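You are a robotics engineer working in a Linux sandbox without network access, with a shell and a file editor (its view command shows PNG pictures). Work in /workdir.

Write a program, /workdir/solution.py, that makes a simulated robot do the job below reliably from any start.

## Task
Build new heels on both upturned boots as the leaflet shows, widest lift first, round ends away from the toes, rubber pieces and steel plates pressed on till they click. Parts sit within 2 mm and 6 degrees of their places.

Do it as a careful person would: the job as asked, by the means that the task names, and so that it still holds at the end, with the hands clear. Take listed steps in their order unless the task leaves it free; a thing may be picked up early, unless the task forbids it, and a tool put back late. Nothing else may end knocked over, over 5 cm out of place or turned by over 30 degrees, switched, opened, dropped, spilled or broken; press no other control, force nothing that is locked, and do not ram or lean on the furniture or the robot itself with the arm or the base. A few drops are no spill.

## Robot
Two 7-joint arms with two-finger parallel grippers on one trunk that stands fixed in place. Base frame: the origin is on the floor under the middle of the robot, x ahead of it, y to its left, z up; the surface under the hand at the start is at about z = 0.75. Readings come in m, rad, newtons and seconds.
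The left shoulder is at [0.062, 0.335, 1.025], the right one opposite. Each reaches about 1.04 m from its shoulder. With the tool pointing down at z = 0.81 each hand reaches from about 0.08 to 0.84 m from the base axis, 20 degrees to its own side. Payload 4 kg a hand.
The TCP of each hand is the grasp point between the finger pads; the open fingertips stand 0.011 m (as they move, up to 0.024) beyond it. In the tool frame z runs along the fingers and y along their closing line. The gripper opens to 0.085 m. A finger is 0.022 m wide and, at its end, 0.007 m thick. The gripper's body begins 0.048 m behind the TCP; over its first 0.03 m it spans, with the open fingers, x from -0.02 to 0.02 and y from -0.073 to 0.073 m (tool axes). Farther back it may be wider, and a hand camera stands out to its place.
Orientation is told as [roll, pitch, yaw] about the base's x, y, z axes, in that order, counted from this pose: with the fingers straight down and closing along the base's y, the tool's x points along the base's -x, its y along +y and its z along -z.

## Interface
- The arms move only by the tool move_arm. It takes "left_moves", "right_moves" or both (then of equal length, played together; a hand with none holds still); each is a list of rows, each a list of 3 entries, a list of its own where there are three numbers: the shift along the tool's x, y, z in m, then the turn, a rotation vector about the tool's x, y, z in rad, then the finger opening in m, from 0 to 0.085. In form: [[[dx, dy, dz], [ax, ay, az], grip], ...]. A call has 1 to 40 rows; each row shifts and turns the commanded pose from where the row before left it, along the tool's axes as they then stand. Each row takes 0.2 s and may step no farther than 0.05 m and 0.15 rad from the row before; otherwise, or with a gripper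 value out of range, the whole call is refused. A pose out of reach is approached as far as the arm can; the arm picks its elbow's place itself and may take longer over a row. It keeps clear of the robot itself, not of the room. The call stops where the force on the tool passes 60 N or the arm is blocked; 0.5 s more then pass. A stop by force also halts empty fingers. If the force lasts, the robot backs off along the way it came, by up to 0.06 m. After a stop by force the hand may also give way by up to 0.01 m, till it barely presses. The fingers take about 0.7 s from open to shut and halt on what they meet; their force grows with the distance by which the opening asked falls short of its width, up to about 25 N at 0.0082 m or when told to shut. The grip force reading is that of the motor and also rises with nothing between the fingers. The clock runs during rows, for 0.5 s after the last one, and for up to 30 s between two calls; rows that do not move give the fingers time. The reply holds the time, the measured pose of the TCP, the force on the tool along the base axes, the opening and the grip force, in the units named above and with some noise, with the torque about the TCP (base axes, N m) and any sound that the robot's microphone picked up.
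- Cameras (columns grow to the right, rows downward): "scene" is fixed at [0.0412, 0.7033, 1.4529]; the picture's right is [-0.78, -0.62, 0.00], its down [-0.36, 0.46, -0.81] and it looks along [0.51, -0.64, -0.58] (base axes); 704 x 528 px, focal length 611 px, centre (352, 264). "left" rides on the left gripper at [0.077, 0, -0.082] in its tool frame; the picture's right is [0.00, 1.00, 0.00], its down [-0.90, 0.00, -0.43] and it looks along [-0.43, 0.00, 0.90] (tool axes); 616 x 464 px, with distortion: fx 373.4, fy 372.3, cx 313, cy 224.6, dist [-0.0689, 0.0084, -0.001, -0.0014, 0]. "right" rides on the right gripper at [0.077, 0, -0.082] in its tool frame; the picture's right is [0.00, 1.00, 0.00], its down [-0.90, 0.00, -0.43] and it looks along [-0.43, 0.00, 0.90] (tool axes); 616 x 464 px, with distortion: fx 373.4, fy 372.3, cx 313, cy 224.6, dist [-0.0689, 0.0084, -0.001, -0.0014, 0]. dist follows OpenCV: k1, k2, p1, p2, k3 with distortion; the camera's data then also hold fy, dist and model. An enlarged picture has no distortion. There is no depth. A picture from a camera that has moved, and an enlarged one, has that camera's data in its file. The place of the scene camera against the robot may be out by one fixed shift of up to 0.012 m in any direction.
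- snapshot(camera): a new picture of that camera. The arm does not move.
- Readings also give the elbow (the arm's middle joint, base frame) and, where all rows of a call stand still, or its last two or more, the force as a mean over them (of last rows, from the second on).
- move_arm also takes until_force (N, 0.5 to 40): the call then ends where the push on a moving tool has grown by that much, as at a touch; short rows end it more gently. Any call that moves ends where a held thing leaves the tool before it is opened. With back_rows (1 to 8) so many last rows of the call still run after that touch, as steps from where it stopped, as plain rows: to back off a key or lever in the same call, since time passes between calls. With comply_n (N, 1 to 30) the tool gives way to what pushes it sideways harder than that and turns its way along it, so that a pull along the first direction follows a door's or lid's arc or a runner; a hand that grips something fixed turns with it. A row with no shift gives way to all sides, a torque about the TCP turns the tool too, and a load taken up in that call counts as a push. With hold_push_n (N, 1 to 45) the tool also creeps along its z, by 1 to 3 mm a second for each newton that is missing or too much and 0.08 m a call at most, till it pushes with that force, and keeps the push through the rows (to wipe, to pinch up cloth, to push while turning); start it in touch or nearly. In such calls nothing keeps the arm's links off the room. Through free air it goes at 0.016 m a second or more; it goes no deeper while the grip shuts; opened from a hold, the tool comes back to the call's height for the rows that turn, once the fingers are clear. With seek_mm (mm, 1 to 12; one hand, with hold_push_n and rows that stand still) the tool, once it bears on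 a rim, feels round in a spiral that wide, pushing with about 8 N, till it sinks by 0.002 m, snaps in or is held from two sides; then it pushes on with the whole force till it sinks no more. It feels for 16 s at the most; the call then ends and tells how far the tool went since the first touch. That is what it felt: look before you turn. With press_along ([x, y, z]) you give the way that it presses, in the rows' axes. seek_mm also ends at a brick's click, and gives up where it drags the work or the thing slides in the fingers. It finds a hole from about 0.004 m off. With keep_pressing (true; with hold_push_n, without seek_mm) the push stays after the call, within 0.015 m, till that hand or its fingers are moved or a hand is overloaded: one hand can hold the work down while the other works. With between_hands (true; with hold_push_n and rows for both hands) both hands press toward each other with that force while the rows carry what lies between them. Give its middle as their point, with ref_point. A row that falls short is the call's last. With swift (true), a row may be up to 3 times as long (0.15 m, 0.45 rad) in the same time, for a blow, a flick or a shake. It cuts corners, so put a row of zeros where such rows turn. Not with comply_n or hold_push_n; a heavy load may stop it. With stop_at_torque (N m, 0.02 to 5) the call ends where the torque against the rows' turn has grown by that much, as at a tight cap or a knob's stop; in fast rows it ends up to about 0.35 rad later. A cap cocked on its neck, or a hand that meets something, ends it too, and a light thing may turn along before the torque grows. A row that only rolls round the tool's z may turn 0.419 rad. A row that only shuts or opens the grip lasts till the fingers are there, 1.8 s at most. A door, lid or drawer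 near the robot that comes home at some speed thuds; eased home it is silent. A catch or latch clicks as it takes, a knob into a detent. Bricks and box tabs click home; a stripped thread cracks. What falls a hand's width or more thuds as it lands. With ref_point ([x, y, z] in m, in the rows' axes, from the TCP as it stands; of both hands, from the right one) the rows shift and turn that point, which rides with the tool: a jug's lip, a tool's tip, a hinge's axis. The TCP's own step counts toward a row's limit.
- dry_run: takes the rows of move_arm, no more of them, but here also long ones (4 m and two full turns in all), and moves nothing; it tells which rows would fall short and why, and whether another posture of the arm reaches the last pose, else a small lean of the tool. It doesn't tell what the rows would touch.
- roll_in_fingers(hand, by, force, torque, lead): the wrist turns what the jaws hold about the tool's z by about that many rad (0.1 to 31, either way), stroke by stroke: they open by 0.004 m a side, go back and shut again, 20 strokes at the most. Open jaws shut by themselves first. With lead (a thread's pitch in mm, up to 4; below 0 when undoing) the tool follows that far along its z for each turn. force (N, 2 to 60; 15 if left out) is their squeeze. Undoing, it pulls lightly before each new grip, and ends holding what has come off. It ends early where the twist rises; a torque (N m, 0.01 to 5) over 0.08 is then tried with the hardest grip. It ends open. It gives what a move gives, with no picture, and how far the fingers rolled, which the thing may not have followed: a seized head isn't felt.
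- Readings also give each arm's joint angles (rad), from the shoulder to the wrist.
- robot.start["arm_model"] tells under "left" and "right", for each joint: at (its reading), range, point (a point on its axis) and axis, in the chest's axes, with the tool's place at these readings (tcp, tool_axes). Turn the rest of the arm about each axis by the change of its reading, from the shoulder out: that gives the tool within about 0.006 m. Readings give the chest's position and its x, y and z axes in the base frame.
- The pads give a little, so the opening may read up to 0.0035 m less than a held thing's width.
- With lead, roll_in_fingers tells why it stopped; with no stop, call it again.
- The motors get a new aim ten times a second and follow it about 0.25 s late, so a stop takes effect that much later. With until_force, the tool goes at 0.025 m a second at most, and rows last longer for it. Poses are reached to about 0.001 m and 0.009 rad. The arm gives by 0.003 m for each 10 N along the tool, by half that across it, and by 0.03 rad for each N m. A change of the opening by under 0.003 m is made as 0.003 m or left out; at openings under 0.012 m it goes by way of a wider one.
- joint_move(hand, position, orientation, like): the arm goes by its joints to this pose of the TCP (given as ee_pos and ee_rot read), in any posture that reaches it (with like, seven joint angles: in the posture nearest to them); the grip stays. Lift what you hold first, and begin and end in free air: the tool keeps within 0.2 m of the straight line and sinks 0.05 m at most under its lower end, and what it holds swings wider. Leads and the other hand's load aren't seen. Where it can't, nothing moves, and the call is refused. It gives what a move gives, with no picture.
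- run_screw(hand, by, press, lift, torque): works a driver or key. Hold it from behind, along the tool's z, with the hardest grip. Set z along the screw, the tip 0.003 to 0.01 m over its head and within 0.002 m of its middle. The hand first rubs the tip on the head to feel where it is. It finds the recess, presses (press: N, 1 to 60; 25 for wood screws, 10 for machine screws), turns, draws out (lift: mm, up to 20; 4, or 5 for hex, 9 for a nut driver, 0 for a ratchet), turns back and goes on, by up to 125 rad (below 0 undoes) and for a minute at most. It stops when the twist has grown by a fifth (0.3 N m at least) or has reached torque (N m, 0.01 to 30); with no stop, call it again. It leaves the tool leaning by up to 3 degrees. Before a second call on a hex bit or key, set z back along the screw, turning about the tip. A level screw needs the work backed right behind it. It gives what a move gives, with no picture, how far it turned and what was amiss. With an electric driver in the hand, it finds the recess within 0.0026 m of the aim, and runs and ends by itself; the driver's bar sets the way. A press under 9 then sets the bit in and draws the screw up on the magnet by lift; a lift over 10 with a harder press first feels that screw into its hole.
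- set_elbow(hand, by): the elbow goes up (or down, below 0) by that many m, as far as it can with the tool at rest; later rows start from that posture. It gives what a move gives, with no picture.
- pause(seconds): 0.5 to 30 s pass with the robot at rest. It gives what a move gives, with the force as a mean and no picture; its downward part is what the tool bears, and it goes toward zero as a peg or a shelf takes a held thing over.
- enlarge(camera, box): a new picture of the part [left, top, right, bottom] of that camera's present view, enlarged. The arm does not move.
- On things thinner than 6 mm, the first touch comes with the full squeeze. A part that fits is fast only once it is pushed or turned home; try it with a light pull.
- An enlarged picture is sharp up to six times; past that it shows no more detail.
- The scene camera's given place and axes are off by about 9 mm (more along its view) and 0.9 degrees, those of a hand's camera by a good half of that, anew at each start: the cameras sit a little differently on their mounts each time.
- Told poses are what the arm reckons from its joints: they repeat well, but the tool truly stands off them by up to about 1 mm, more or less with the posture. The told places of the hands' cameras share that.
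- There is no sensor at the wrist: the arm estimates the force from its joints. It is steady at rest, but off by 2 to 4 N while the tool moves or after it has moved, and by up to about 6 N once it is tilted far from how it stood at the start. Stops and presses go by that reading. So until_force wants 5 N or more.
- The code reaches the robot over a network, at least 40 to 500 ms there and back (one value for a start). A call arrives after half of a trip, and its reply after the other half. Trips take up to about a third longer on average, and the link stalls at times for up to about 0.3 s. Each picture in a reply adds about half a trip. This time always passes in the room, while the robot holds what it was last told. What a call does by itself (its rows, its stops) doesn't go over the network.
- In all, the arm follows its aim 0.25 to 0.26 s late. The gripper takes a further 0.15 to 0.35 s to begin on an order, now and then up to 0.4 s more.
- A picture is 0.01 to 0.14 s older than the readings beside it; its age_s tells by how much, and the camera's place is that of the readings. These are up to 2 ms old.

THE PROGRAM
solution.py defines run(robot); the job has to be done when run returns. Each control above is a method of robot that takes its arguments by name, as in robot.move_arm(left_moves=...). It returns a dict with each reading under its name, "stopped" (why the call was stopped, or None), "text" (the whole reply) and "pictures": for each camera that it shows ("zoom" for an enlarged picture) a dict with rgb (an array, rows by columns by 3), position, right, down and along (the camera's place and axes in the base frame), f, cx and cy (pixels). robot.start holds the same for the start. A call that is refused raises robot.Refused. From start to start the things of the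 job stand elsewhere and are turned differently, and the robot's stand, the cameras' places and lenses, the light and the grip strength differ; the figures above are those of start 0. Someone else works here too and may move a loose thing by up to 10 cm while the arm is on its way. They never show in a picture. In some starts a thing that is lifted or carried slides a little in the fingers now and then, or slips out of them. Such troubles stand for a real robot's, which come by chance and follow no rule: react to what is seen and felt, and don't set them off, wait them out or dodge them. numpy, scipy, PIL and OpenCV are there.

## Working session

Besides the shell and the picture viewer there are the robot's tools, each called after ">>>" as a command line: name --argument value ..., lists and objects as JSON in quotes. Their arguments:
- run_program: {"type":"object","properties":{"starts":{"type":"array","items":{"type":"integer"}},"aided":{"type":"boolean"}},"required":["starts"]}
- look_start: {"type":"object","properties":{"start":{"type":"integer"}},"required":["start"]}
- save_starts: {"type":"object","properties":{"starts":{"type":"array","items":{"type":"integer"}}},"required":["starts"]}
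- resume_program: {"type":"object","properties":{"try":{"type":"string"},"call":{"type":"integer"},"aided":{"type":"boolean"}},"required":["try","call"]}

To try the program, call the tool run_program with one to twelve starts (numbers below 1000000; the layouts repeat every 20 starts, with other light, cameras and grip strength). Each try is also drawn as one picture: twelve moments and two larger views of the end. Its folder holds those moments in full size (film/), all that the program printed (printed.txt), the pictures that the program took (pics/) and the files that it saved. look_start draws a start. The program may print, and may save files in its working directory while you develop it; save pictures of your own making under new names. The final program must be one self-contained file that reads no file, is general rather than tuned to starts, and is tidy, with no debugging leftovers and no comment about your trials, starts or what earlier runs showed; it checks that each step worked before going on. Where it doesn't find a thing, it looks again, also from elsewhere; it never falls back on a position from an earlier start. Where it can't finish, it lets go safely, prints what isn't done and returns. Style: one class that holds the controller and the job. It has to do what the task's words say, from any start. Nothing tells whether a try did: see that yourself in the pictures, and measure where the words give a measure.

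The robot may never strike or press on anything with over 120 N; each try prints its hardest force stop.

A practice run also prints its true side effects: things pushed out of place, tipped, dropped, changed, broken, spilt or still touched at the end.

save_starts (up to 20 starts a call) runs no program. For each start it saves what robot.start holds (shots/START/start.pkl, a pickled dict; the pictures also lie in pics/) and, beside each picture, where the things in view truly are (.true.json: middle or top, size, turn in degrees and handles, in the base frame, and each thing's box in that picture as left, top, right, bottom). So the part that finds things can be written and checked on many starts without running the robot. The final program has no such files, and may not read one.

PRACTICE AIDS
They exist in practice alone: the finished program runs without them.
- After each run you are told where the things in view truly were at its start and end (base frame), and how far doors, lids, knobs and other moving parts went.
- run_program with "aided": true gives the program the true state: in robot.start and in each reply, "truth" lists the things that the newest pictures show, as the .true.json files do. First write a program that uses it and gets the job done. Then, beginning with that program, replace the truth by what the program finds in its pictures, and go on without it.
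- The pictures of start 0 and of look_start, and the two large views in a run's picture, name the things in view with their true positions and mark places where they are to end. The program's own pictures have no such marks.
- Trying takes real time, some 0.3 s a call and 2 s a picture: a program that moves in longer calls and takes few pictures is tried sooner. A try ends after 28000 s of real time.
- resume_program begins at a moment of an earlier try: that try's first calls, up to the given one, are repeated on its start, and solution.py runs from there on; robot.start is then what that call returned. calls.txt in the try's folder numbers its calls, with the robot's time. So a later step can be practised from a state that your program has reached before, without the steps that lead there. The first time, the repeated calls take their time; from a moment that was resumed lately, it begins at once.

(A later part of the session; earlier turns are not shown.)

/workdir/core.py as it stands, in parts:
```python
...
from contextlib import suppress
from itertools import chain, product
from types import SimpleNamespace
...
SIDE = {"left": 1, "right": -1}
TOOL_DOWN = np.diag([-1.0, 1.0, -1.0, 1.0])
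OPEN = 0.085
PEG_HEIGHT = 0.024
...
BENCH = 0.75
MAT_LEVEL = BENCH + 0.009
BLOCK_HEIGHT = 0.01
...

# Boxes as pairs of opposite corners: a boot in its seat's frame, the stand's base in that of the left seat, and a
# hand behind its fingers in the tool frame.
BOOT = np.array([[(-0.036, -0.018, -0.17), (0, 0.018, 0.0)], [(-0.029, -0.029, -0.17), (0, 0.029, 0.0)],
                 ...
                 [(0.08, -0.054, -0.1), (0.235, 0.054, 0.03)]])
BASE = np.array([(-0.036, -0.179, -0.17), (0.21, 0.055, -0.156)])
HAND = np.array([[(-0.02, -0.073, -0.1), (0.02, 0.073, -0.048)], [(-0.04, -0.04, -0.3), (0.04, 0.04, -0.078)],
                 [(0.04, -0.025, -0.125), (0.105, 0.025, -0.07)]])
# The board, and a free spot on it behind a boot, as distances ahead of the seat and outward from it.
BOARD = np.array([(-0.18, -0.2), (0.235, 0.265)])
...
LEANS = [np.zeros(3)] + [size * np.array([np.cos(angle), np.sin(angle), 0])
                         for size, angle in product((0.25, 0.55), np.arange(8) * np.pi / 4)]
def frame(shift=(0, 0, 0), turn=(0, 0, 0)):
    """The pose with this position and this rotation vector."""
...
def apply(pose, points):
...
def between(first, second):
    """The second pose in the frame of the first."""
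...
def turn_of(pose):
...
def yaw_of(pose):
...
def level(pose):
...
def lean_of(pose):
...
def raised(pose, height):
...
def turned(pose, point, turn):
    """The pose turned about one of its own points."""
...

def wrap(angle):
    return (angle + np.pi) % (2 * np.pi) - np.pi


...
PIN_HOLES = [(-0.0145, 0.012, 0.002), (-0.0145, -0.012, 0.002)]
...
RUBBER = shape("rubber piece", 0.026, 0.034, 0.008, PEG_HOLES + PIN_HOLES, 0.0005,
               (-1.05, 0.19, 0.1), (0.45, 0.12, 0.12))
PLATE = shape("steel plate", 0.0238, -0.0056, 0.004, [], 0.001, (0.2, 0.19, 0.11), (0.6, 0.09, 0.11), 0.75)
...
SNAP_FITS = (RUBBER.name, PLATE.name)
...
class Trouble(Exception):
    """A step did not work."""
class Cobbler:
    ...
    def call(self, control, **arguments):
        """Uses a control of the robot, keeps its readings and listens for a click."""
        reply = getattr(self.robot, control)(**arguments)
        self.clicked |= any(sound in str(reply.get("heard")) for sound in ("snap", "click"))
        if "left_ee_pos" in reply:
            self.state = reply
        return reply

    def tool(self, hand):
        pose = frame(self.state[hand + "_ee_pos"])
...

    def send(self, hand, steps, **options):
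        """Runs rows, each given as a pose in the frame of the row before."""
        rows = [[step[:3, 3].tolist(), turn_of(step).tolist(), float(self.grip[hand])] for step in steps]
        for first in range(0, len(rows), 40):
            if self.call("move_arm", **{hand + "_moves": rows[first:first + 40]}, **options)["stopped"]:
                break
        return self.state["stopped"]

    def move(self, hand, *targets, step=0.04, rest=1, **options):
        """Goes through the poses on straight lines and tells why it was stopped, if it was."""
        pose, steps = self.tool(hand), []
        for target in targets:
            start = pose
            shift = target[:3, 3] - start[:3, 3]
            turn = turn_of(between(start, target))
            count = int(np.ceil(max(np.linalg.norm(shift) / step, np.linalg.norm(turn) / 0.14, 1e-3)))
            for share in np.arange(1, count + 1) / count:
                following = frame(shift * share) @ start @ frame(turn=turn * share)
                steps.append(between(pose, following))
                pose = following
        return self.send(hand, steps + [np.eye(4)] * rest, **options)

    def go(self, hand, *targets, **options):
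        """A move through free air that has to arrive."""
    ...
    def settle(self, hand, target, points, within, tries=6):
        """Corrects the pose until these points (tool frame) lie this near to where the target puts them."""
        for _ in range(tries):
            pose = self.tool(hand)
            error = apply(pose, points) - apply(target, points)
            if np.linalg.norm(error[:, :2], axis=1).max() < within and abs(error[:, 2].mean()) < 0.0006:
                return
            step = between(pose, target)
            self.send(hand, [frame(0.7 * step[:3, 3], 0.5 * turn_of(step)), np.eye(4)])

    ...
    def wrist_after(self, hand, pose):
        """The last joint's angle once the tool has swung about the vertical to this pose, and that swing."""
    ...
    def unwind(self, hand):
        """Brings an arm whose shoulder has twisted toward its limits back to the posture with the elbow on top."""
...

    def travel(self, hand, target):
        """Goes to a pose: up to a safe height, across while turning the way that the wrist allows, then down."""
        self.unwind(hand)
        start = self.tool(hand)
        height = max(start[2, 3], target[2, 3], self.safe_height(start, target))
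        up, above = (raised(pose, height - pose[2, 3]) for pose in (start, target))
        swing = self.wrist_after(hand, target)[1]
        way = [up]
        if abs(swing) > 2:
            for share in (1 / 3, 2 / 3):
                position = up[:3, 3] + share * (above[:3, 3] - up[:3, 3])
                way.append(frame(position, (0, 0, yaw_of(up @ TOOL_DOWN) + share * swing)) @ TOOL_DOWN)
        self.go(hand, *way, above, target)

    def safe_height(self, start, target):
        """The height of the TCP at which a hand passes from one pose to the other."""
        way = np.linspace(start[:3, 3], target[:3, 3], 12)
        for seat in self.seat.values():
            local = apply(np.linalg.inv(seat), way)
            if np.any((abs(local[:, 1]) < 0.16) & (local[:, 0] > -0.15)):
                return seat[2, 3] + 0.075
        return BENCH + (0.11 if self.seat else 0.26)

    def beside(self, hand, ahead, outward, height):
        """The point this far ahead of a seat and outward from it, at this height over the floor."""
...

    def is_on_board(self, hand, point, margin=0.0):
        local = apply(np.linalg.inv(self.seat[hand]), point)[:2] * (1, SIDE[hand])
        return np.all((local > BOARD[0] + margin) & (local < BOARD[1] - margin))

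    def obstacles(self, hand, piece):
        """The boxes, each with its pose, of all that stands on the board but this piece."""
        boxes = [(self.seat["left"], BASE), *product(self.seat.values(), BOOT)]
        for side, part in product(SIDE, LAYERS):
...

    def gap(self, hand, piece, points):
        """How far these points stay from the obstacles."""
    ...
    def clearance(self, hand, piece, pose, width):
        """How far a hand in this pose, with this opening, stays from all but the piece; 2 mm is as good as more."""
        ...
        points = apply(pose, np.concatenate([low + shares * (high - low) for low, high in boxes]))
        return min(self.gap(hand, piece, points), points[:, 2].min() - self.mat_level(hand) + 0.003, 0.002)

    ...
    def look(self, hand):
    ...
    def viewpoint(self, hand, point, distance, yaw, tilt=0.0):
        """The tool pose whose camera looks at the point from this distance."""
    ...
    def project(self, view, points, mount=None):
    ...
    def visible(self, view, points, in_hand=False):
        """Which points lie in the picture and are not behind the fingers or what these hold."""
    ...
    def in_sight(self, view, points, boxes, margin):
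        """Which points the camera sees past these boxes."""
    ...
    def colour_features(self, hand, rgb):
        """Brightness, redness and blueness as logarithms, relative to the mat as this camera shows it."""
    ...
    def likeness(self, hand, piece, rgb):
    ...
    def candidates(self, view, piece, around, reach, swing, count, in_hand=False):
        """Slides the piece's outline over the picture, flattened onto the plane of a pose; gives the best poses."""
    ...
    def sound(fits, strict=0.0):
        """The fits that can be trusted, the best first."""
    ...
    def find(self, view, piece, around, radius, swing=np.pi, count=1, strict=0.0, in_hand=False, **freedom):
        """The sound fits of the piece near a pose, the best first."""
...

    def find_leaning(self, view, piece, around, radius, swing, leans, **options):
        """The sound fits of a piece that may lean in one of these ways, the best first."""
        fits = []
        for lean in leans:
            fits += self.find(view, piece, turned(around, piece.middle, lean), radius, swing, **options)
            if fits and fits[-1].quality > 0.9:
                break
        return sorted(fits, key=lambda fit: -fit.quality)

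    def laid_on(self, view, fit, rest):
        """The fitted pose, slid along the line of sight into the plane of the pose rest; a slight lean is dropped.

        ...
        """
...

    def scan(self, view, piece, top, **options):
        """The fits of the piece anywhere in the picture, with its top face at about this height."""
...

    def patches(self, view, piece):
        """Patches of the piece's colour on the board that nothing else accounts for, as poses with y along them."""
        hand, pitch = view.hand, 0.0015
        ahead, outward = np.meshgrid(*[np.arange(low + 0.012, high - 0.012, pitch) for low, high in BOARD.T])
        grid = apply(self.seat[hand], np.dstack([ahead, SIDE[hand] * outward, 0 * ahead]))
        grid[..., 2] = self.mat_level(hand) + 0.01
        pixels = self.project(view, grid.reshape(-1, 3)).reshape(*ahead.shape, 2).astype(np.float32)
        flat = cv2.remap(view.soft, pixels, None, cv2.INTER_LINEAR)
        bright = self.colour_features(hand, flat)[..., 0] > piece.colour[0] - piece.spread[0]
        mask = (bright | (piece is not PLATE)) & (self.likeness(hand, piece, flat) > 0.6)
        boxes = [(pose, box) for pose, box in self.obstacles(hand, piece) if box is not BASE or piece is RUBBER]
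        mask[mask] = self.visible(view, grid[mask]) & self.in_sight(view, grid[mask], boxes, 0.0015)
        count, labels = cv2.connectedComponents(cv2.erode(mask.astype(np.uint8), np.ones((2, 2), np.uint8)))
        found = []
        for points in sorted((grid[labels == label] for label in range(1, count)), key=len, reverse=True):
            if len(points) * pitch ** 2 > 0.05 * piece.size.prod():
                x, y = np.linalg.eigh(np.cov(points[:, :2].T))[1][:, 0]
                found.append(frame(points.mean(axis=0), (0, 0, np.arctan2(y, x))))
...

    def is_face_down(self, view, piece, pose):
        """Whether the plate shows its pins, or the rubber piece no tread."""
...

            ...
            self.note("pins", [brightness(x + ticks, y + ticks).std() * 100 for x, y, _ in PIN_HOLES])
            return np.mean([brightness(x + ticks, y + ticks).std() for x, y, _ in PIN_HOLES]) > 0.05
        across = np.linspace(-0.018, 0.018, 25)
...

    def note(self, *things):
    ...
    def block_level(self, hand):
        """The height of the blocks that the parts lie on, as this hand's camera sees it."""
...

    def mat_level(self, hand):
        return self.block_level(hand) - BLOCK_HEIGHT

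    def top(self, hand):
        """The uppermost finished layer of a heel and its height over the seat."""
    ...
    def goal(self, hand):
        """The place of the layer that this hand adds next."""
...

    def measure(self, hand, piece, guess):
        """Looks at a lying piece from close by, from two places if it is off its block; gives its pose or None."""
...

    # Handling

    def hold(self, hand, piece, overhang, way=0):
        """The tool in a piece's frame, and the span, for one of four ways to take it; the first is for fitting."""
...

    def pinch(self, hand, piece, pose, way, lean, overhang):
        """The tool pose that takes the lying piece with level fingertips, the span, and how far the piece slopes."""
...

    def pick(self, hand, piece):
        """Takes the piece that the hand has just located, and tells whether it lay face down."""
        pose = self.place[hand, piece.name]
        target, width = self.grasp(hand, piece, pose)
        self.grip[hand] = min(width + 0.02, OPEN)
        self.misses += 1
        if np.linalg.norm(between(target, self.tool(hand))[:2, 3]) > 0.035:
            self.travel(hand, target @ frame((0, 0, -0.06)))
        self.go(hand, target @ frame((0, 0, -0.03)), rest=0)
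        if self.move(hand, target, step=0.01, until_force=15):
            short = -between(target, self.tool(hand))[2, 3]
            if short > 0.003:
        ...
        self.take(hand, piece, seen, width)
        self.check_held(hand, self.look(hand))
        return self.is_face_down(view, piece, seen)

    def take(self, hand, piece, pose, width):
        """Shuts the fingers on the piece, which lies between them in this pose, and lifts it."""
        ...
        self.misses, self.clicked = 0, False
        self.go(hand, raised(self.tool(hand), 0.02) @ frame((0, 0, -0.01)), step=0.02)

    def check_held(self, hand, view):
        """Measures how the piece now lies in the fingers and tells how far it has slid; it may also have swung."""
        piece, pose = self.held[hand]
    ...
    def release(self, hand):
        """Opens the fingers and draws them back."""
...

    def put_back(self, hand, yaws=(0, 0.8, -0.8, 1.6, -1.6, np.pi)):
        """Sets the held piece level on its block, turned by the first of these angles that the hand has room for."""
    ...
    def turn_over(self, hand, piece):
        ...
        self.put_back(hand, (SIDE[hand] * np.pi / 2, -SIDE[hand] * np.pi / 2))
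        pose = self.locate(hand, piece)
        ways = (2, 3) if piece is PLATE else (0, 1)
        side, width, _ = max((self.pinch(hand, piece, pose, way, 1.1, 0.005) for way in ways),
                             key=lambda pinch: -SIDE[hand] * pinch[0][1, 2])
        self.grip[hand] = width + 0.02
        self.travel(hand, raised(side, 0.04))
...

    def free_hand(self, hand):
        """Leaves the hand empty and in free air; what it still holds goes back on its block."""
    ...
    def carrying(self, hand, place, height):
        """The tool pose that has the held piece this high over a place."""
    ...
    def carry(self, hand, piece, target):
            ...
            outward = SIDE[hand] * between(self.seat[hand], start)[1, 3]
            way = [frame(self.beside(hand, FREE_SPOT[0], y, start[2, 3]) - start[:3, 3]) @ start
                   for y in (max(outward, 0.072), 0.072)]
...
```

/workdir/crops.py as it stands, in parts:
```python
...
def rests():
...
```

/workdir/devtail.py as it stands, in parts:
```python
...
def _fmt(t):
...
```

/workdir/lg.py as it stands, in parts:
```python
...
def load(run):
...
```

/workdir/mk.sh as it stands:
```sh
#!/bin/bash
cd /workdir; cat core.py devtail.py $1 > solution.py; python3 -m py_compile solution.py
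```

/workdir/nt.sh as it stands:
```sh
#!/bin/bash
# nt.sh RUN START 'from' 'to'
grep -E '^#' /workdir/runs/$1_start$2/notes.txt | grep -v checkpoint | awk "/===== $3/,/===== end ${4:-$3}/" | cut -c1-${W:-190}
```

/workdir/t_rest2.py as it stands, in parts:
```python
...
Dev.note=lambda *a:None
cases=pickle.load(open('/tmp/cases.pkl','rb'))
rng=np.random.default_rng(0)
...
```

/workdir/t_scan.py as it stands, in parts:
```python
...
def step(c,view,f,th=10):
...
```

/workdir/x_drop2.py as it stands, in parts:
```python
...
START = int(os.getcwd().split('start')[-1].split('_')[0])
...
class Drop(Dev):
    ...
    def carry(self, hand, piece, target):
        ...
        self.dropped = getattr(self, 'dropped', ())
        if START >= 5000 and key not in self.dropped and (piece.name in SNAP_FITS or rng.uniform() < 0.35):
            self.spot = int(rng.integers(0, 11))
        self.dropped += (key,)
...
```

```bash
cd /workdir && cp core.py core_v5.py && python3 - <<'EOF'
s=open('core.py').read()
def rep(a,b):
    global s
    assert s.count(a)==1,(s.count(a),a)
    s=s.replace(a,b)
def cut(a,b,new):
    """replace from the start of a up to the start of b"""
    global s
    i=s.index(a); j=s.index(b,i)
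    s=s[:i]+new+s[j:]

rep("from itertools import chain, product","from itertools import product")
rep('''# Boxes as pairs of opposite corners: a boot in its seat's frame, the stand's base in that of the left seat, and a
# hand behind its fingers in the tool frame.''','''# Boxes as pairs of opposite corners: a boot in its seat's frame, the board and the stand's base in that of the left
# seat, and a hand behind its fingers in the tool frame.''')
rep('''BASE = np.array([(-0.036, -0.179, -0.17), (0.21, 0.055, -0.156)])''','''BOARD = np.array([(-0.18, -0.389, -0.173), (0.235, 0.265, -0.164)])
BASE = np.array([(-0.036, -0.179, -0.164), (0.21, 0.055, -0.156)])''')
cut("# The board, and a free spot","LEANS =",'''FREE_LANE = -0.105              # how far ahead of the seats the mat is clear
PLATE_TIPS = (0.56, -0.48)      # how far the plate tips when it stands on its pins
''')
rep('''def wrap(angle):''','''def tipped(piece, pose, tip):
    """The piece with the same middle and heading, level but for this angle about its straight edge."""
    x, y, _ = pose[:3, 1]
    return frame(apply(pose, piece.middle), (0, 0, np.arctan2(-x, y))) @ frame(turn=(0, tip, 0)) @ frame(-piece.middle)


def wrap(angle):''')
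rep('''            self.state = reply
        return reply''','''            self.state = reply
        if "left the tool" in str(reply.get("stopped")):
            raise Trouble("a piece slipped out of the fingers")
        return reply''')
cut("    def send(self","    def move(self",'''    def rows(self, hand, steps):
        """The rows for steps that are each given as a pose in the frame of the one before."""
        return [[step[:3, 3].tolist(), turn_of(step).tolist(), float(self.grip[hand])] for step in steps]

    def send(self, hand, steps, **options):
        for first in range(0, len(steps), 40):
            rows = self.rows(hand, steps[first:first + 40])
            if self.call("move_arm", **{hand + "_moves": rows}, **options)["stopped"]:
                break
        return self.state["stopped"]

''')
rep('''            self.send(hand, [frame(0.7 * step[:3, 3], 0.5 * turn_of(step)), np.eye(4)])''','''            self.move(hand, pose @ frame(0.7 * step[:3, 3], 0.5 * turn_of(step)))''')
cut("    def travel(self","    def safe_height",'''    def route(self, hand, target):
        """The way to a pose: up to a safe height, across while turning as the wrist allows, then down."""
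        start = self.tool(hand)
        height = max(start[2, 3], target[2, 3], self.safe_height(start, target))
        up, above = (raised(pose, height - pose[2, 3]) for pose in (start, target))
        swing = self.wrist_after(hand, target)[1]
        way = [up]
        if abs(swing) > 2:
            for share in (1 / 3, 2 / 3):
                position = up[:3, 3] + share * (above[:3, 3] - up[:3, 3])
                way.append(frame(position, (0, 0, yaw_of(up @ TOOL_DOWN) + share * swing)) @ TOOL_DOWN)
        return [*way, above, target]

    def travel(self, hand, target):
        self.unwind(hand)
        self.go(hand, *self.route(hand, target))

    def reaches(self, hand, target):
        """Whether the arm can bring the hand to this pose; an upright hand is bound only by its wrist."""
        if abs(self.wrist_after(hand, target)[0]) > 2.95:
            return False
        if lean_of(target @ TOOL_DOWN) < 0.15:
            return True
        poses = [self.tool(hand), *self.route(hand, target)]
        rows = self.rows(hand, map(between, poses, poses[1:]))
        return "fall short" not in self.call("dry_run", **{hand + "_moves": rows})["text"]

''')
cut("    def is_on_board","    def obstacles",'''    def is_over(self, box, point, margin=0.0):
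        local = apply(np.linalg.inv(self.seat["left"]), point)
        return np.all((local[:2] > box[0, :2] + margin) & (local[:2] < box[1, :2] - margin))

    def floor(self, hand, point):
        """The height of the bench, the mat or the stand's base under this point, as this hand's camera sees it."""
        bench = self.block_level(hand) - BLOCK_HEIGHT - (MAT_LEVEL - BENCH)
        return bench + sum(np.ptp(box[:, 2]) for box in (BOARD, BASE) if self.is_over(box, point))

''')
rep('''        return min(self.gap(hand, piece, points), points[:, 2].min() - self.mat_level(hand) + 0.003, 0.002)''',
'''        lowest = points[points[:, 2].argmin()]
        return min(self.gap(hand, piece, points), lowest[2] - self.floor(hand, lowest) + 0.003, 0.002)''')
rep('''    def mat_level(self, hand):
        return self.block_level(hand) - BLOCK_HEIGHT

''','')
cut("    def find_leaning","    def laid_on",'''    def find_leaning(self, view, piece, around, radius, swing, leans, **options):
        """The sound fits of a piece that may lean in one of these ways, the best and least leaning first."""
        fits = []
        for lean in leans:
            fits += self.find(view, piece, turned(around, piece.middle, lean), radius, swing, **options)
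            if fits and fits[-1].quality > 0.9:
                break
        return sorted(fits, key=lambda fit: 0.2 * lean_of(between(around, fit.pose)) - fit.quality)

''')
cut("    def patches","    def is_face_down",'''    def patches(self, view, piece):
        """The points of each patch of the piece's colour on the board that nothing else accounts for."""
        hand, pitch = view.hand, 0.0015
        xs, ys = np.meshgrid(*[np.arange(low + 0.012, high - 0.012, pitch) for low, high in BOARD.T[:2]])
        grid = apply(self.seat["left"], np.dstack([xs, ys, 0 * xs]))
        grid[..., 2] = MAT_LEVEL + 0.006
        pixels = self.project(view, grid.reshape(-1, 3)).reshape(*xs.shape, 2).astype(np.float32)
        flat = cv2.remap(view.soft, pixels, None, cv2.INTER_LINEAR)
        bright = self.colour_features(hand, flat)[..., 0] > piece.colour[0] - piece.spread[0]
        mask = (bright | (piece is not PLATE)) & (self.likeness(hand, piece, flat) > 0.6)
        boxes = [(pose, box) for pose, box in self.obstacles(hand, piece) if box is not BASE or piece is RUBBER]
        mask[mask] = self.visible(view, grid[mask]) & self.in_sight(view, grid[mask], boxes, 0.0015)
        count, labels = cv2.connectedComponents(cv2.erode(mask.astype(np.uint8), np.ones((2, 2), np.uint8)))
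        found = sorted((grid[labels == label] for label in range(1, count)), key=len, reverse=True)
        return [points for points in found if len(points) * pitch ** 2 > 0.05 * piece.size.prod()]

''')
rep("for x, y, _ in PIN_HOLES]) > 0.05","for x, y, _ in PIN_HOLES]) > 0.07")
cut("    def measure(self","    # Handling",'''    def rests(self, view, piece, guess):
        """The poses near a guess in which the piece would lie at rest: flat or, for the plate, tipped on its pins."""
        for tip in (0, *PLATE_TIPS) if piece is PLATE else (0,):
            pose = tipped(piece, guess, tip)
            corners = apply(pose, list(product(*piece.box.T)))
            drop = corners[:, 2].min() - self.floor(view.hand, corners.mean(axis=0))
            for rest in [pose, raised(pose, -drop)][:1 + (drop < 0.03)]:
                yield rest
                yield from (tipped(piece, near, tip) for near in self.candidates(view, piece, rest, 0.02, 0.35, 1))

    def measure(self, hand, piece, guess):
        """Looks at a lying piece from close by, from two places if it is off its block; gives its pose or None."""
        target, width = self.grasp(hand, piece, guess)
        if target is None:
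            return None
        self.grip[hand] = min(width + 0.02, OPEN)
        hover = target @ frame((0, 0, -0.06))
        self.travel(hand, hover)
        views = [self.look(hand)]
        fits = self.find(views[0], piece, tipped(piece, guess, 0), 0.03, 0.35, strict=-0.1)
        self.note("measured", hand, *fits)
        if fits and fits[0].quality > 0.8 and self.is_on_block(hand, piece, fits[0].pose):
            return self.laid_on(views[0], fits[0], self.home[hand, piece.name])
        asides = [hover @ frame(shift) for shift in [(-0.045, 0, 0), (0, 0.05, 0), (0, -0.05, 0), (-0.07, 0, -0.2)]]
        self.travel(hand, max(asides, key=lambda pose: self.clearance(hand, piece, pose, self.grip[hand])))
        views.append(self.look(hand))
        return self.pose_in(views, piece, guess, [level(fit.pose) for fit in fits])

    def pose_in(self, views, piece, guess, starts):
        """The pose that both views agree on, or None; the piece is taken to lean on something only if it has to."""
        starts = [*starts, *self.rests(views[0], piece, guess)]
        fits = self.sound([self.fit(views, piece, pose, reach=0.003) for pose in starts], -0.05)
        fits.sort(key=lambda fit: 0.04 * lean_of(fit.pose) - fit.quality)
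        self.note("joint", views[0].hand, *fits[:2])
        quality = fits[0].quality if fits else 0
        if quality < 0.85:
            freedom = {"lean": 0.15, "reach": 0.003}
            rough = self.find_leaning(views[0], piece, starts[0], 0.03, 0.35, LEANS[1:], strict=-0.1, **freedom)
            starts = [guess] + [fit.pose for fit in rough[:4]]
            leaning = self.sound([self.fit(views, piece, pose, **freedom) for pose in starts], -0.05)
            self.note("leaning", views[0].hand, *leaning[:2])
            if leaning and leaning[0].quality > quality + 0.08:
                fits = leaning
        return fits[0].pose if fits and fits[0].likeness > 0.5 else None

    def is_on_block(self, hand, piece, pose):
        offset = apply(between(self.home[hand, piece.name], pose), piece.middle) - piece.middle
        return np.linalg.norm(offset[:2]) < 0.012 and abs(offset[2]) < 0.006 and lean_of(pose) < 0.08

    def sightings(self, view, piece, patches):
        """The poses in which the picture may show the lost piece, the likeliest first."""
        hand = view.hand
        other = next(side for side in SIDE if side != hand)
        freedom = {"lean": 0.2, "reach": 0.004}
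        fits = [fit for patch in patches[:2] for fit in self.find_leaning(
            view, piece, frame(patch.mean(axis=0) - piece.middle), 0.03, np.pi, LEANS, **freedom)[:1]]
        for height in (MAT_LEVEL + 0.004, self.seat[hand][2, 3] + PEG_HEIGHT - 0.006):
            fits += self.scan(view, piece, height + piece.thick, **freedom)
        self.note("search", hand, *[p.mean(axis=0) * 1000 for p in patches], *fits)
        known, poses = [apply(self.place[other, piece.name], piece.middle)], []
        for fit in sorted(fits, key=lambda fit: -fit.quality * fit.likeness):
            middle = apply(fit.pose, piece.middle)
            if middle[2] > BENCH + 0.08:
                plausible = self.gap(hand, piece, middle - (0, 0, 0.04)) < 0
            else:
                plausible = self.is_over(BOARD, middle) or fit.quality > 0.9
            if plausible and fit.likeness > 0.5 and np.linalg.norm((known - middle)[:, :2], axis=1).min() > 0.025:
                known.append(middle)
                poses.append(fit.pose)
        return poses

    def search(self, hand, piece, near, yaw):
        """Looks for a lost piece from above, ever farther from this point; gives its pose or None.

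        What looks like the piece but can't be measured may stand on edge or lean, and is pushed into the open.
        """
        grid = [self.beside(hand, x, y, 0)[:2] for x, y in product((-0.12, 0.0, 0.14), (-0.06, 0.08, 0.2))]
        spots, pushed = [near] + sorted(grid, key=lambda spot: np.linalg.norm(spot - near)), []
        for _ in range(2 * len(spots)):
            if not spots:
                break
            spot = spots.pop(0)
            try:
                self.travel(hand, self.viewpoint(hand, (*spot, MAT_LEVEL), 0.36, yaw, 0.42))
                view = self.look(hand)
                shapes = self.patches(view, piece)
                for guess in self.sightings(view, piece, shapes):
                    pose = self.measure(hand, piece, guess)
                    if pose is not None:
                        return pose
                    shapes.append(apply(guess, piece.points))
                for points in shapes:
                    middle = points.mean(axis=0)[:2]
                    if all(np.linalg.norm(middle - place) > 0.008 for place in pushed):
                        spots.insert(0, middle)
                        if np.linalg.norm(middle - spot) < 0.025:
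                            pushed.append(middle)
                            self.push(hand, piece, points, (0.6 * piece.size.min(), 0.0015))
                        break
            except Trouble as trouble:
                print(f"Searching on: {trouble}.")
                self.note("SEARCH TROUBLE", trouble)
        return None

    def locate(self, hand, piece):
        """Brings the open hand over the piece and gives its pose, or None if a search all round doesn't find it."""
        last = self.place[hand, piece.name]
        pose = None if hand in self.lost else self.measure(hand, piece, last)
        for yaw in (np.pi, np.pi + SIDE[hand] * np.pi / 2):
            if pose is None:
                pose = self.search(hand, piece, apply(last, piece.middle)[:2], yaw)
        if pose is not None:
            self.note("located", between(self.goal(hand), pose))
            self.place[hand, piece.name] = pose
            self.lost.discard(hand)
        return pose

''')
cut("    def pinch(self","    def pick(self",'''    def fingertips(self, hand, point, yaw, lean, width):
        """The tool pose, leaning about its closing line, that has the lower edge of the fingertips at this point."""
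        edge = np.array([-np.clip(lean / 0.6, -1, 1) * 0.011, 0, self.tip(width) + self.extra[hand]])
        return frame(point, (0, 0, yaw)) @ TOOL_DOWN @ frame(turn=(0, lean, 0)) @ frame(-edge)

    def pinch(self, hand, piece, pose, way, lean, overhang):
        """The tool pose that takes the lying piece with level fingertips, the span, and how far the piece slopes."""
        tool, width = self.hold(hand, piece, overhang, way)
        tool = pose @ tool
        x, y, slope = tool[:3, 1] * (1, 1, np.sign(tool[2, 1]))
        point = apply(tool, (0, 0, self.tip(width) + self.extra[hand])) - (0, 0, slope * width / 2)
        point[2] = max(point[2], self.floor(hand, point))
        width = width * np.hypot(x, y) + piece.thick * slope
        return self.fingertips(hand, point, np.arctan2(-x, y), lean, width), width, slope

    def grasp(self, hand, piece, pose):
        """The tool pose that takes the lying piece and keeps off all else, and the span that it grips, or None."""
        overhang = piece.overhang if self.is_on_block(hand, piece, pose) else -0.0005
        options = []
        for lean, way in product((0, 0.3, -0.3, 0.6, -0.6), np.roll(range(4), -self.misses)):
            tool, width, slope = self.pinch(hand, piece, pose, way, lean, overhang)
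            room = self.clearance(hand, piece, tool, min(width + 0.02, OPEN))
            if room > -0.001 and slope < (0.15 if piece is PLATE else 0.4):
                options.append((round(0.01 * max(slope - 0.25, 0) + 0.005 * abs(lean) - room, 3), tool, width))
        for cost, tool, width in sorted(options, key=lambda option: option[0]):
            if self.reaches(hand, tool):
                self.note("grasp", cost, tool @ TOOL_DOWN)
                return tool, width
        self.note("no grasp", len(options))
        return None, None

    def push(self, hand, piece, points, heights):
        """Shoves the piece that covers these points toward the free mat, with shut fingers at these heights."""
        middle = points.mean(axis=0)
        if middle[2] > BENCH + 0.08 or not self.is_over(BOARD, middle):
            raise Trouble(f"the {hand} {piece.name} lies where it can't be pushed")
        floor = self.floor(hand, middle)
        outline = np.c_[points[:, :2], np.full(len(points), floor + 0.004)]
        free = self.beside(hand, FREE_LANE, 0, middle[2])
        ways = []
        for angle in np.arange(16) * np.pi / 8:
            way = 0.055 * np.array([np.cos(angle), np.sin(angle), 0])
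            extent = ((middle - points) @ way).max() / np.linalg.norm(way)
            room = np.mean([min(self.gap(hand, piece, outline + share * way), 0.01) for share in (0.3, 0.6, 1)])
            if self.is_over(BOARD, middle + way, 0.03):
                start = np.r_[middle[:2], floor] - way / np.linalg.norm(way) * (extent + 0.016)
                ways.append((0.3 * extent + 0.1 * np.linalg.norm(middle + way - free) - 2 * room, angle, start, way))
        self.grip[hand] = 0.0
        for height in heights:
            for (_, angle, start, way), lean, quarter in product(sorted(ways), (0, 0.3, -0.3, 0.6, -0.6), range(4)):
                tool = self.fingertips(hand, start + (0, 0, height), angle + quarter * np.pi / 2, lean, 0)
                poses = [tool, frame(way) @ tool, raised(tool, 0.04)]
                if all(self.clearance(hand, piece, pose, 0) > 0 for pose in poses) and self.reaches(hand, tool):
                    self.note("push", middle * 1000, way * 1000, tool @ TOOL_DOWN)
                    self.travel(hand, poses[2])
                    self.move(hand, tool, step=0.01, until_force=8)
                    self.note("down", between(tool, self.tool(hand)), self.state["stopped"])
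                    self.move(hand, frame(way) @ self.tool(hand), step=0.005, until_force=12)
                    self.note("pushed", between(tool, self.tool(hand)), self.state["stopped"])
                    self.move(hand, frame(-0.1 * way) @ self.tool(hand), raised(frame(-0.1 * way) @ self.tool(hand), 0.03))
                    return

''')
rep('''        target, width = self.grasp(hand, piece, pose)
        self.grip[hand] = min(width + 0.02, OPEN)
        self.misses += 1''','''        target, width = self.grasp(hand, piece, pose)
        if target is None or self.misses > 2 and not self.is_on_block(hand, piece, pose):
            self.misses = 0
            self.lost.add(hand)
            self.push(hand, piece, apply(pose, piece.points), (0.0015,))
            raise Trouble(f"the {hand} {piece.name} had to be pushed into the open")
        self.grip[hand] = min(width + 0.02, OPEN)
        self.misses += 1''')
cut("    def put_back(self","    def free_hand",'''    def put_back(self, hand, yaws=(0, 0.8, -0.8, np.pi / 2, -np.pi / 2, np.pi)):
        """Sets the held piece level on its block, turned by the first of these angles that the hand has room for."""
        piece = self.held[hand][0]

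        def room(place):
            tool = self.carrying(hand, place, 0.004)
            return round(self.clearance(hand, piece, tool, self.width(hand) + 0.014), 3) + self.reaches(hand, tool)

        if piece is PLATE:                  # its pins have to straddle the block
            yaws = [yaw for yaw in yaws if abs(np.sin(2 * yaw)) < 0.1]
        place = max((turned(self.home[hand, piece.name], piece.middle, (0, 0, yaw)) for yaw in yaws), key=room)
        if room(place) < 0.99:              # the piece lies too steeply in the fingers to be levelled
            self.held[hand] = piece, self.upright_hold(hand)
        self.travel(hand, self.carrying(hand, place, 0.03))
        self.settle(hand, self.carrying(hand, place, 0.02), [apply(self.held[hand][1], piece.middle)], 0.001)
        self.move(hand, self.carrying(hand, place, -0.01), step=0.003, rest=0, until_force=8)
        self.note("put back", between(place, self.tool(hand) @ self.held[hand][1]))
        self.place[hand, piece.name] = place
        self.release(hand)

    def upright_hold(self, hand):
        piece, pose = self.held[hand]
        return TOOL_DOWN @ tipped(piece, TOOL_DOWN @ pose, 0)

    def turn_over(self, hand, piece):
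        """Takes the held piece anew from the side, tips it past upright and lets it fall onto its other face."""
        self.put_back(hand, (SIDE[hand] * np.pi / 2, -SIDE[hand] * np.pi / 2))
        pose = self.measure(hand, piece, self.place[hand, piece.name])
        if pose is None or not self.is_on_block(hand, piece, pose):
            raise Trouble(f"the {hand} {piece.name} does not lie on its block")
        ways = (2, 3) if piece is PLATE else (0, 1)
        side, width, _ = max((self.pinch(hand, piece, pose, way, 1.1, 0.005) for way in ways),
                             key=lambda pinch: -SIDE[hand] * pinch[0][1, 2])
        self.grip[hand] = width + 0.02
        self.travel(hand, raised(side, 0.04))
        self.move(hand, side @ frame((0, 0, 0.004)), step=0.01, until_force=15)
        self.take(hand, piece, pose, width)
        spot = self.beside(hand, FREE_LANE - 0.02, 0.04, self.block_level(hand) - BLOCK_HEIGHT)
        tool = frame(spot - side[:3, 3]) @ side @ frame(turn=(0, -1.87, 0))
        rim = np.r_[piece.points, piece.points - (0, 0, piece.thick)]
        tool = raised(tool, spot[2] + 0.002 - apply(tool @ self.held[hand][1], rim)[:, 2].min())
        tool = raised(tool, 0.002 - self.clearance(hand, piece, tool, width))
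        self.travel(hand, raised(tool, 0.025))
        self.move(hand, tool, step=0.01, until_force=12)
        self.note("tipping", self.tool(hand) @ self.held[hand][1], self.state["stopped"])
        self.release(hand)
        self.place[hand, piece.name] = frame(spot - piece.middle)
        self.lost.add(hand)

''')
rep("FREE_SPOT[0], y,","FREE_LANE, y,")
rep('''                pose = self.locate(hand, piece)
                if not jammed''','''                pose = self.locate(hand, piece)
                if pose is None:
                    print(f"The {hand} {piece.name} is nowhere to be seen.")
                    break
                if not jammed''')
open('core.py','w').write(s)
EOF
grep -n 'FREE_SPOT\|mat_level\|is_on_board\|drag' core.py; ./nt.sh 017 5007 'left steel' | sed -n 60,75p;  ./nt.sh 017 5002 'left rubber' | cut -c1-150 | tail -n +10
```

```text
#652 held left steel plate q0.87 s1.00 c0.92 <291.2 106.6 790.4 | 0.4 25.1 -93.1> <-7.7 0.6 -19.3 | 0.2 24.9 179.4> 0.0061
#652 pins [1.20 1.97]
#655    TRUTH left steel plate ([80.0, 169.0, 28.0], -89, 8)
#655 held left steel plate q0.93 s1.00 c0.84 <511.2 244.9 785.7 | -0.6 26.9 -0.4> <-3.6 0.6 -24.8 | -0.2 51.8 179.4> 0.0056
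#655 TROUBLE row 1 steps farther than a row can; nothing moved
#657 TROUBLE the left hand did not reach its aim
#659 TROUBLE the left hand did not reach its aim
#661 TROUBLE the left hand did not reach its aim
#663 unwinding left [-0.32 -0.11 -0.61 2.17 -2.68 -0.35 2.45] [0.20 0.30 0.00 1.60 0.00 1.20 -0.65]
#663 unwound left [-0.32 -0.11 -0.61 2.17 -2.68 -0.35 2.45] h: 0.0201
#664 TROUBLE the left hand did not reach its aim
#666 unwinding left [-1.17 -0.44 -1.10 2.28 -1.28 0.33 1.02] [0.20 0.30 0.00 1.60 0.00 1.20 -0.65]
#667 unwound left [-0.53 -0.15 -0.81 2.28 0.97 0.17 -1.23] : [0.6, 0.6, 1.7]
#668 TROUBLE the left hand did not reach its aim
#670 unwinding left [-1.30 -0.56 -1.08 2.28 1.77 -0.53 -2.04] [0.21 0.30 0.00 1.60 0.00 1.20 -0.63]
#670 unwound left [-1.30 -0.56 -1.08 2.28 1.77 -0.53 -2.04] : 0.0201
#359 DROPPED at row 4 7 <-105.1 72.1 -105.5 | -179.9 0.0 -0.1>
#360 TROUBLE dropped
#366    TRUTH left rubber piece ([-113.0, 147.0, 12.0], -89, 19)
#366 search left <359.8 329.2 768.6 | 0.0 0.0 -106.2> rubber piece q0.97 s1.00 c1.00 <350.0 325.3 773.4 | -19.0 0.1 0.4> rubber piece q0.97 s1.00 c1.0
#366 grasp 0.0020 -2 <353.8 322.8 784.5 | 0.0 0.0 -89.6>
#369 measured left
#372 joint left
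#372 leaning left rubber piece q0.78 s1.00 c0.99 <350.9 324.8 775.5 | -19.8 -0.8 0.4> rubber piece q0.78 s1.00 c0.99 <350.9 324.8 775.4 | -19.6 -0.7 0
#372 located <-116.8 148.1 -173.7 | -19.8 -0.8 0.8>
#372 grasp 0.0020 -1 <354.8 322.3 786.2 | 0.0 0.0 -89.6>
#377 before grip rubber piece q0.91 s1.00 c0.99 <350.4 324.6 775.5 | -19.6 -0.4 0.9> <-0.4 -0.1 0.0 | 0.0 0.0 0.6>
#378 gripped 0.0552 0.0606 <-2.1 -4.7 -10.8 | -19.9 -0.1 90.9>
#381    TRUTH left rubber piece ([-112.0, 147.0, 42.0], -90, 20)
#381 TROUBLE the left rubber piece is not seen in the fingers
#385    TRUTH left rubber piece ([-15.0, 218.0, 33.0], -91, 0)
#388 put back <-0.4 0.7 0.9 | -0.1 -0.1 -0.3>
#392 grasp 0.0020 0 <457.3 394.5 788.0 | 0.0 0.0 179.6>
#395    TRUTH left rubber piece ([-16.0, 219.0, 14.0], -92, 0)
#395 measured left rubber piece q1.00 s1.00 c0.98 <447.6 393.6 777.2 | 0.0 0.0 -2.3>
#395 located <-21.0 217.7 -172.7 | 0.0 0.0 -1.8>
#395 grasp 0.0020 0 <458.2 393.2 788.0 | 0.0 0.0 177.7>
#399 before grip rubber piece q1.00 s1.00 c0.99 <447.7 393.6 777.4 | 0.1 0.1 -2.3> <-0.4 0.0 0.0 | 0.0 0.0 -0.0>
#400 gripped 0.0471 0.0520 <11.8 0.2 -11.3 | -0.1 -0.1 -180.0>
#403    TRUTH left rubber piece ([-17.0, 218.0, 45.0], -92, 1)
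#403 held left rubber piece q0.93 s1.00 c0.99 <446.5 393.2 808.5 | -0.6 0.2 -2.9> <11.7 0.9 -9.7 | -0.7 0.1 179.4> 0.0034
#403 tread 0.14126015
#407    TRUTH left rubber piece ([-47.0, 2.0, 222.0], -90, 0)
#407 held left rubber piece q0.91 s1.00 c0.96 <417.4 177.3 985.5 | 0.0 -0.5 -0.4> <11.6 0.9 -9.6 | -0.8 -0.3 179.4> 0.0037
#407 below left narrow lift q0.83 s1.00 c0.98 <467.6 175.5 941.6 | 0.0 -0.0 -0.8> <1.0 -0.3 18.4 | 0.0 -0.0 -0.4>
#411    TRUTH left rubber piece ([2.0, 1.0, 197.0], -90, 0)
#411 held left rubber piece q0.88 s1.00 c0.92 <465.8 175.7 960.7 | -0.1 0.3 -0.3> <11.8 0.9 -9.1 | -0.7 0.1 179.5> 0.0032
#412 aimed <0.3 0.2 11.4 | -0.0 0.2 0.2>
#413 lowered <-0.1 -0.3 2.4 | 0.0 -0.2 0.1> [-0.20 0.50 0.70] False
#415 grasp 0.0020 0 <477.6 175.7 961.7 | 0.0 0.0 179.6>
#418    TRUTH left rubber piece ([3.0, 1.0, 188.0], -90, 0)
#418 measured left rubber piece q0.93 s1.00 c0.86 <466.7 175.9 951.0 | 0.0 0.1 -0.2>
#421 joint left rubber piece q0.97 s1.00 c0.86 <466.9 175.9 951.3 | 0.1 -0.0 -0.2> rubber piece q0.97 s1.00 c0.86 <467.0 175.9 951.3 | 0.1 -0.0 -0.2>
#421 located <0.4 0.1 2.1 | 0.1 -0.0 0.3>
#426 pressed <-0.1 0.4 -0.5 | -0.1 -0.1 -0.0> [-0.70 0.70 -0.70] 0.0201 True
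#427 ===== end left rubber piece 4
```

```bash
cd /workdir && python3 - <<'EOF'
s=open('core.py').read()
def rep(a,b):
    global s
    assert s.count(a)==1,(s.count(a),a)
    s=s.replace(a,b)
def cut(a,b,new):
    global s
    i=s.index(a); j=s.index(b,i)
    s=s[:i]+new+s[j:]
rep('''                    self.move(hand, frame(-0.1 * way) @ self.tool(hand), raised(frame(-0.1 * way) @ self.tool(hand), 0.03))
                    return
''','''                    back = frame(-0.1 * way) @ self.tool(hand)
                    self.move(hand, back, back @ frame((0, 0, -0.04)))
                    break
''')
rep("poses = [tool, frame(way) @ tool, raised(tool, 0.04)]","poses = [tool, frame(way) @ tool, raised(tool, 0.05)]")
rep('''        self.check_held(hand, self.look(hand))
        return self.is_face_down''','''        if self.is_on_block(hand, piece, pose):
            self.check_held(hand, self.look(hand))
        return self.is_face_down''')
cut("    def put_back(self","    def turn_over",'''    def put_back(self, hand, yaws=(0, 0.8, -0.8, np.pi / 2, -np.pi / 2, np.pi)):
        """Sets the held piece on its block, levelled if the arm can, turned by the first angle there is room for."""
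        piece, pose = self.held[hand]

        def room(place):
            tool = self.carrying(hand, place, 0.004)
            return round(self.clearance(hand, piece, tool, self.width(hand) + 0.014), 3) + self.reaches(hand, tool)

        places = [turned(self.home[hand, piece.name], piece.middle, (0, 0, yaw)) for yaw in yaws
                  if piece is not PLATE or abs(np.sin(2 * yaw)) < 0.1]      # its pins have to straddle the block
        if max(map(room, places)) < 0.995:
            self.held[hand] = piece, TOOL_DOWN @ tipped(piece, TOOL_DOWN @ pose, 0)
        place = max(places, key=room)
        self.travel(hand, self.carrying(hand, place, 0.035))
        self.settle(hand, self.carrying(hand, place, 0.03), [apply(pose, piece.middle)], 0.001)
        self.move(hand, self.carrying(hand, place, -0.01), step=0.003, rest=0, until_force=8)
        self.note("put back", between(place, self.tool(hand) @ self.held[hand][1]), self.tool(hand) @ TOOL_DOWN)
        self.place[hand, piece.name] = place
        self.release(hand)

''')
rep('''        self.go(hand, raised(self.tool(hand), 0.02) @ frame((0, 0, -0.01)), step=0.02)
''','''        self.go(hand, raised(self.tool(hand), 0.02) @ frame((0, 0, -0.01)), step=0.02)
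        if self.width(hand) < 0.008:
            raise Trouble(f"the {hand} {piece.name} did not come along")
''')
open('core.py','w').write(s)
s=open('x_drop2.py').read()
s=s.replace("if START >= 5000 and key not in self.dropped and (piece.name in SNAP_FITS or rng.uniform() < 0.35):","if START >= 5000 and key not in self.dropped and (piece.name in SNAP_FITS or rng.uniform() < 0.4):")
s=s.replace("self.spot = int(rng.integers(0, 11))","self.spot = int(rng.integers(0, 13))")
open('x_drop2.py','w').write(s)
EOF
./mk.sh x_drop2.py && cat > t_rest3.py <<'EOF'
exec(open('rp.py').read())
import time
cases=pickle.load(open('/tmp/cases.pkl','rb'))
rng=np.random.default_rng(0)
for st,i,j,hand,v,t,var in cases[int(sys.argv[1])::2]:
    c=Cobbler.__new__(Cobbler); vars(c).update(var)
    yaw=np.radians(t['yaw']+90+(180 if t['tilt']>170 else 0))
    g=frame(np.r_[t['centre'][:2]+rng.normal(0,.002,2),t['centre'][2]+.002+rng.normal(0,.005)],(0,0,yaw+rng.normal(0,.15)))@frame(turn=(rng.normal(0,.2),rng.normal(0,.3),0))@frame(-PLATE.middle)
    t0=time.time()
    fits=c.find(v[0],PLATE,tipped(PLATE,g,0),0.03,0.35,strict=-0.1)
    p=c.pose_in(v,PLATE,g,[level(f.pose) for f in fits])
    c.reaches=lambda *a:True
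    print(st,i,t['tilt'],t['yaw'],None if p is None else (np.round((apply(p,PLATE.middle-(0,0,.002))-t['centre'])*1000).astype(int),_fmt(p)[_fmt(p).index('|'):],c.grasp(hand,PLATE,p)[1]),round(time.time()-t0,1))
EOF
python3 t_rest3.py 0 > /tmp/a.txt & python3 t_rest3.py 1 > /tmp/b.txt; wait; sort /tmp/a.txt /tmp/b.txt
```

```text
5001 632 23 -73.0 (array([1, 0, 3]), '| 22.9 -5.4 15.4>', np.float64(0.018944854879861465)) 0.6
5001 680 32 110.0 (array([-1, -1,  4]), '| -0.2 32.1 -159.1>', np.float64(0.046482949124253575)) 0.5
5003 528 41 -88.0 (array([ 0, -1, -2]), '| 21.9 -29.4 -9.9>', None) 1.1
5003 542 39 -109.0 None 1.1
5003 551 39 -109.0 (array([-2,  0,  4]), '| 18.9 -19.6 -26.3>', None) 0.8
5003 595 180 112.0 (array([ 0,  1, -3]), '| -0.0 0.0 22.6>', np.float64(0.04647291708544094)) 0.5
5003 641 180 -1.0 (array([0, 2, 0]), '| 0.4 6.9 -89.6>', np.float64(0.01899532190640297)) 0.7
5003 660 32 -2.0 (array([-2,  2,  4]), '| -3.0 32.0 87.7>', np.float64(0.04660278037152002)) 0.5
5003 675 32 -2.0 (array([-2,  2,  3]), '| -0.0 32.1 88.7>', np.float64(0.04647240428253309)) 0.5
5003 688 32 -2.0 (array([-2,  3,  4]), '| 0.0 32.1 88.8>', np.float64(0.046474694200984504)) 0.5
5003 701 32 -2.0 (array([2, 0, 4]), '| 2.7 32.0 90.8>', np.float64(0.0465945756725557)) 0.5
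5003 748 32 -65.0 (array([ 2,  2, -4]), '| 1.7 -27.5 24.0>', None) 1.3
5003 762 90 -70.0 None 1.2
5003 771 90 -70.0 None 1.3
5003 802 32 -81.0 (array([2, 0, 2]), '| -0.4 32.1 8.9>', None) 0.5
5006 452 180 -84.0 (array([-1, -1, -2]), '| 0.0 0.0 -173.6>', np.float64(0.046472450971192396)) 0.5
5006 485 32 -118.0 (array([0, 0, 1]), '| -2.5 32.0 -29.5>', np.float64(0.04658749480622693)) 0.5
5006 580 42 -79.0 (array([-1, -2,  3]), '| 17.4 -6.1 8.6>', np.float64(0.018969342139627213)) 1.3
5006 593 42 -79.0 (array([0, 1, 4]), '| 20.0 -36.2 -1.6>', None) 1.2
5006 606 42 -79.0 (array([ 1, -1,  1]), '| 18.7 -27.3 2.1>', None) 1.2
5006 619 42 -79.0 (array([-2,  0,  2]), '| 21.6 -35.1 -2.1>', None) 0.8
5006 633 90 11.0 None 1.1
5006 642 90 11.0 None 1.0
5006 657 180 26.0 (array([-1, -1, -3]), '| -0.0 -0.0 -64.5>', np.float64(0.04647251530668792)) 0.5
5006 700 180 180.0 None 0.8
5006 709 180 180.0 (array([-1, -1, -5]), '| 0.0 -0.0 89.3>', np.float64(0.018650210836735206)) 0.8
5006 728 32 175.0 (array([-1, -2,  3]), '| 1.6 32.1 -94.8>', np.float64(0.04655355489060195)) 0.4
5007 577 180 -91.0 (array([ 0, -1, -2]), '| 0.0 -0.0 178.2>', np.float64(0.01865005736930839)) 0.5
5007 623 180 180.0 (array([-1,  0, -2]), '| -0.0 0.0 88.9>', np.float64(0.018650445902491777)) 0.5
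5007 640 32 178.0 (array([-1, -2,  3]), '| -0.9 32.1 -92.4>', np.float64(0.04652210869466476)) 0.5
5012 1758 32 -91.0 (array([-1, -1,  3]), '| -1.5 32.1 -2.0>', np.float64(0.046547837285661454)) 1.1
5012 507 32 -88.0 (array([0, 1, 3]), '| -1.3 32.1 1.1>', None) 0.5
```

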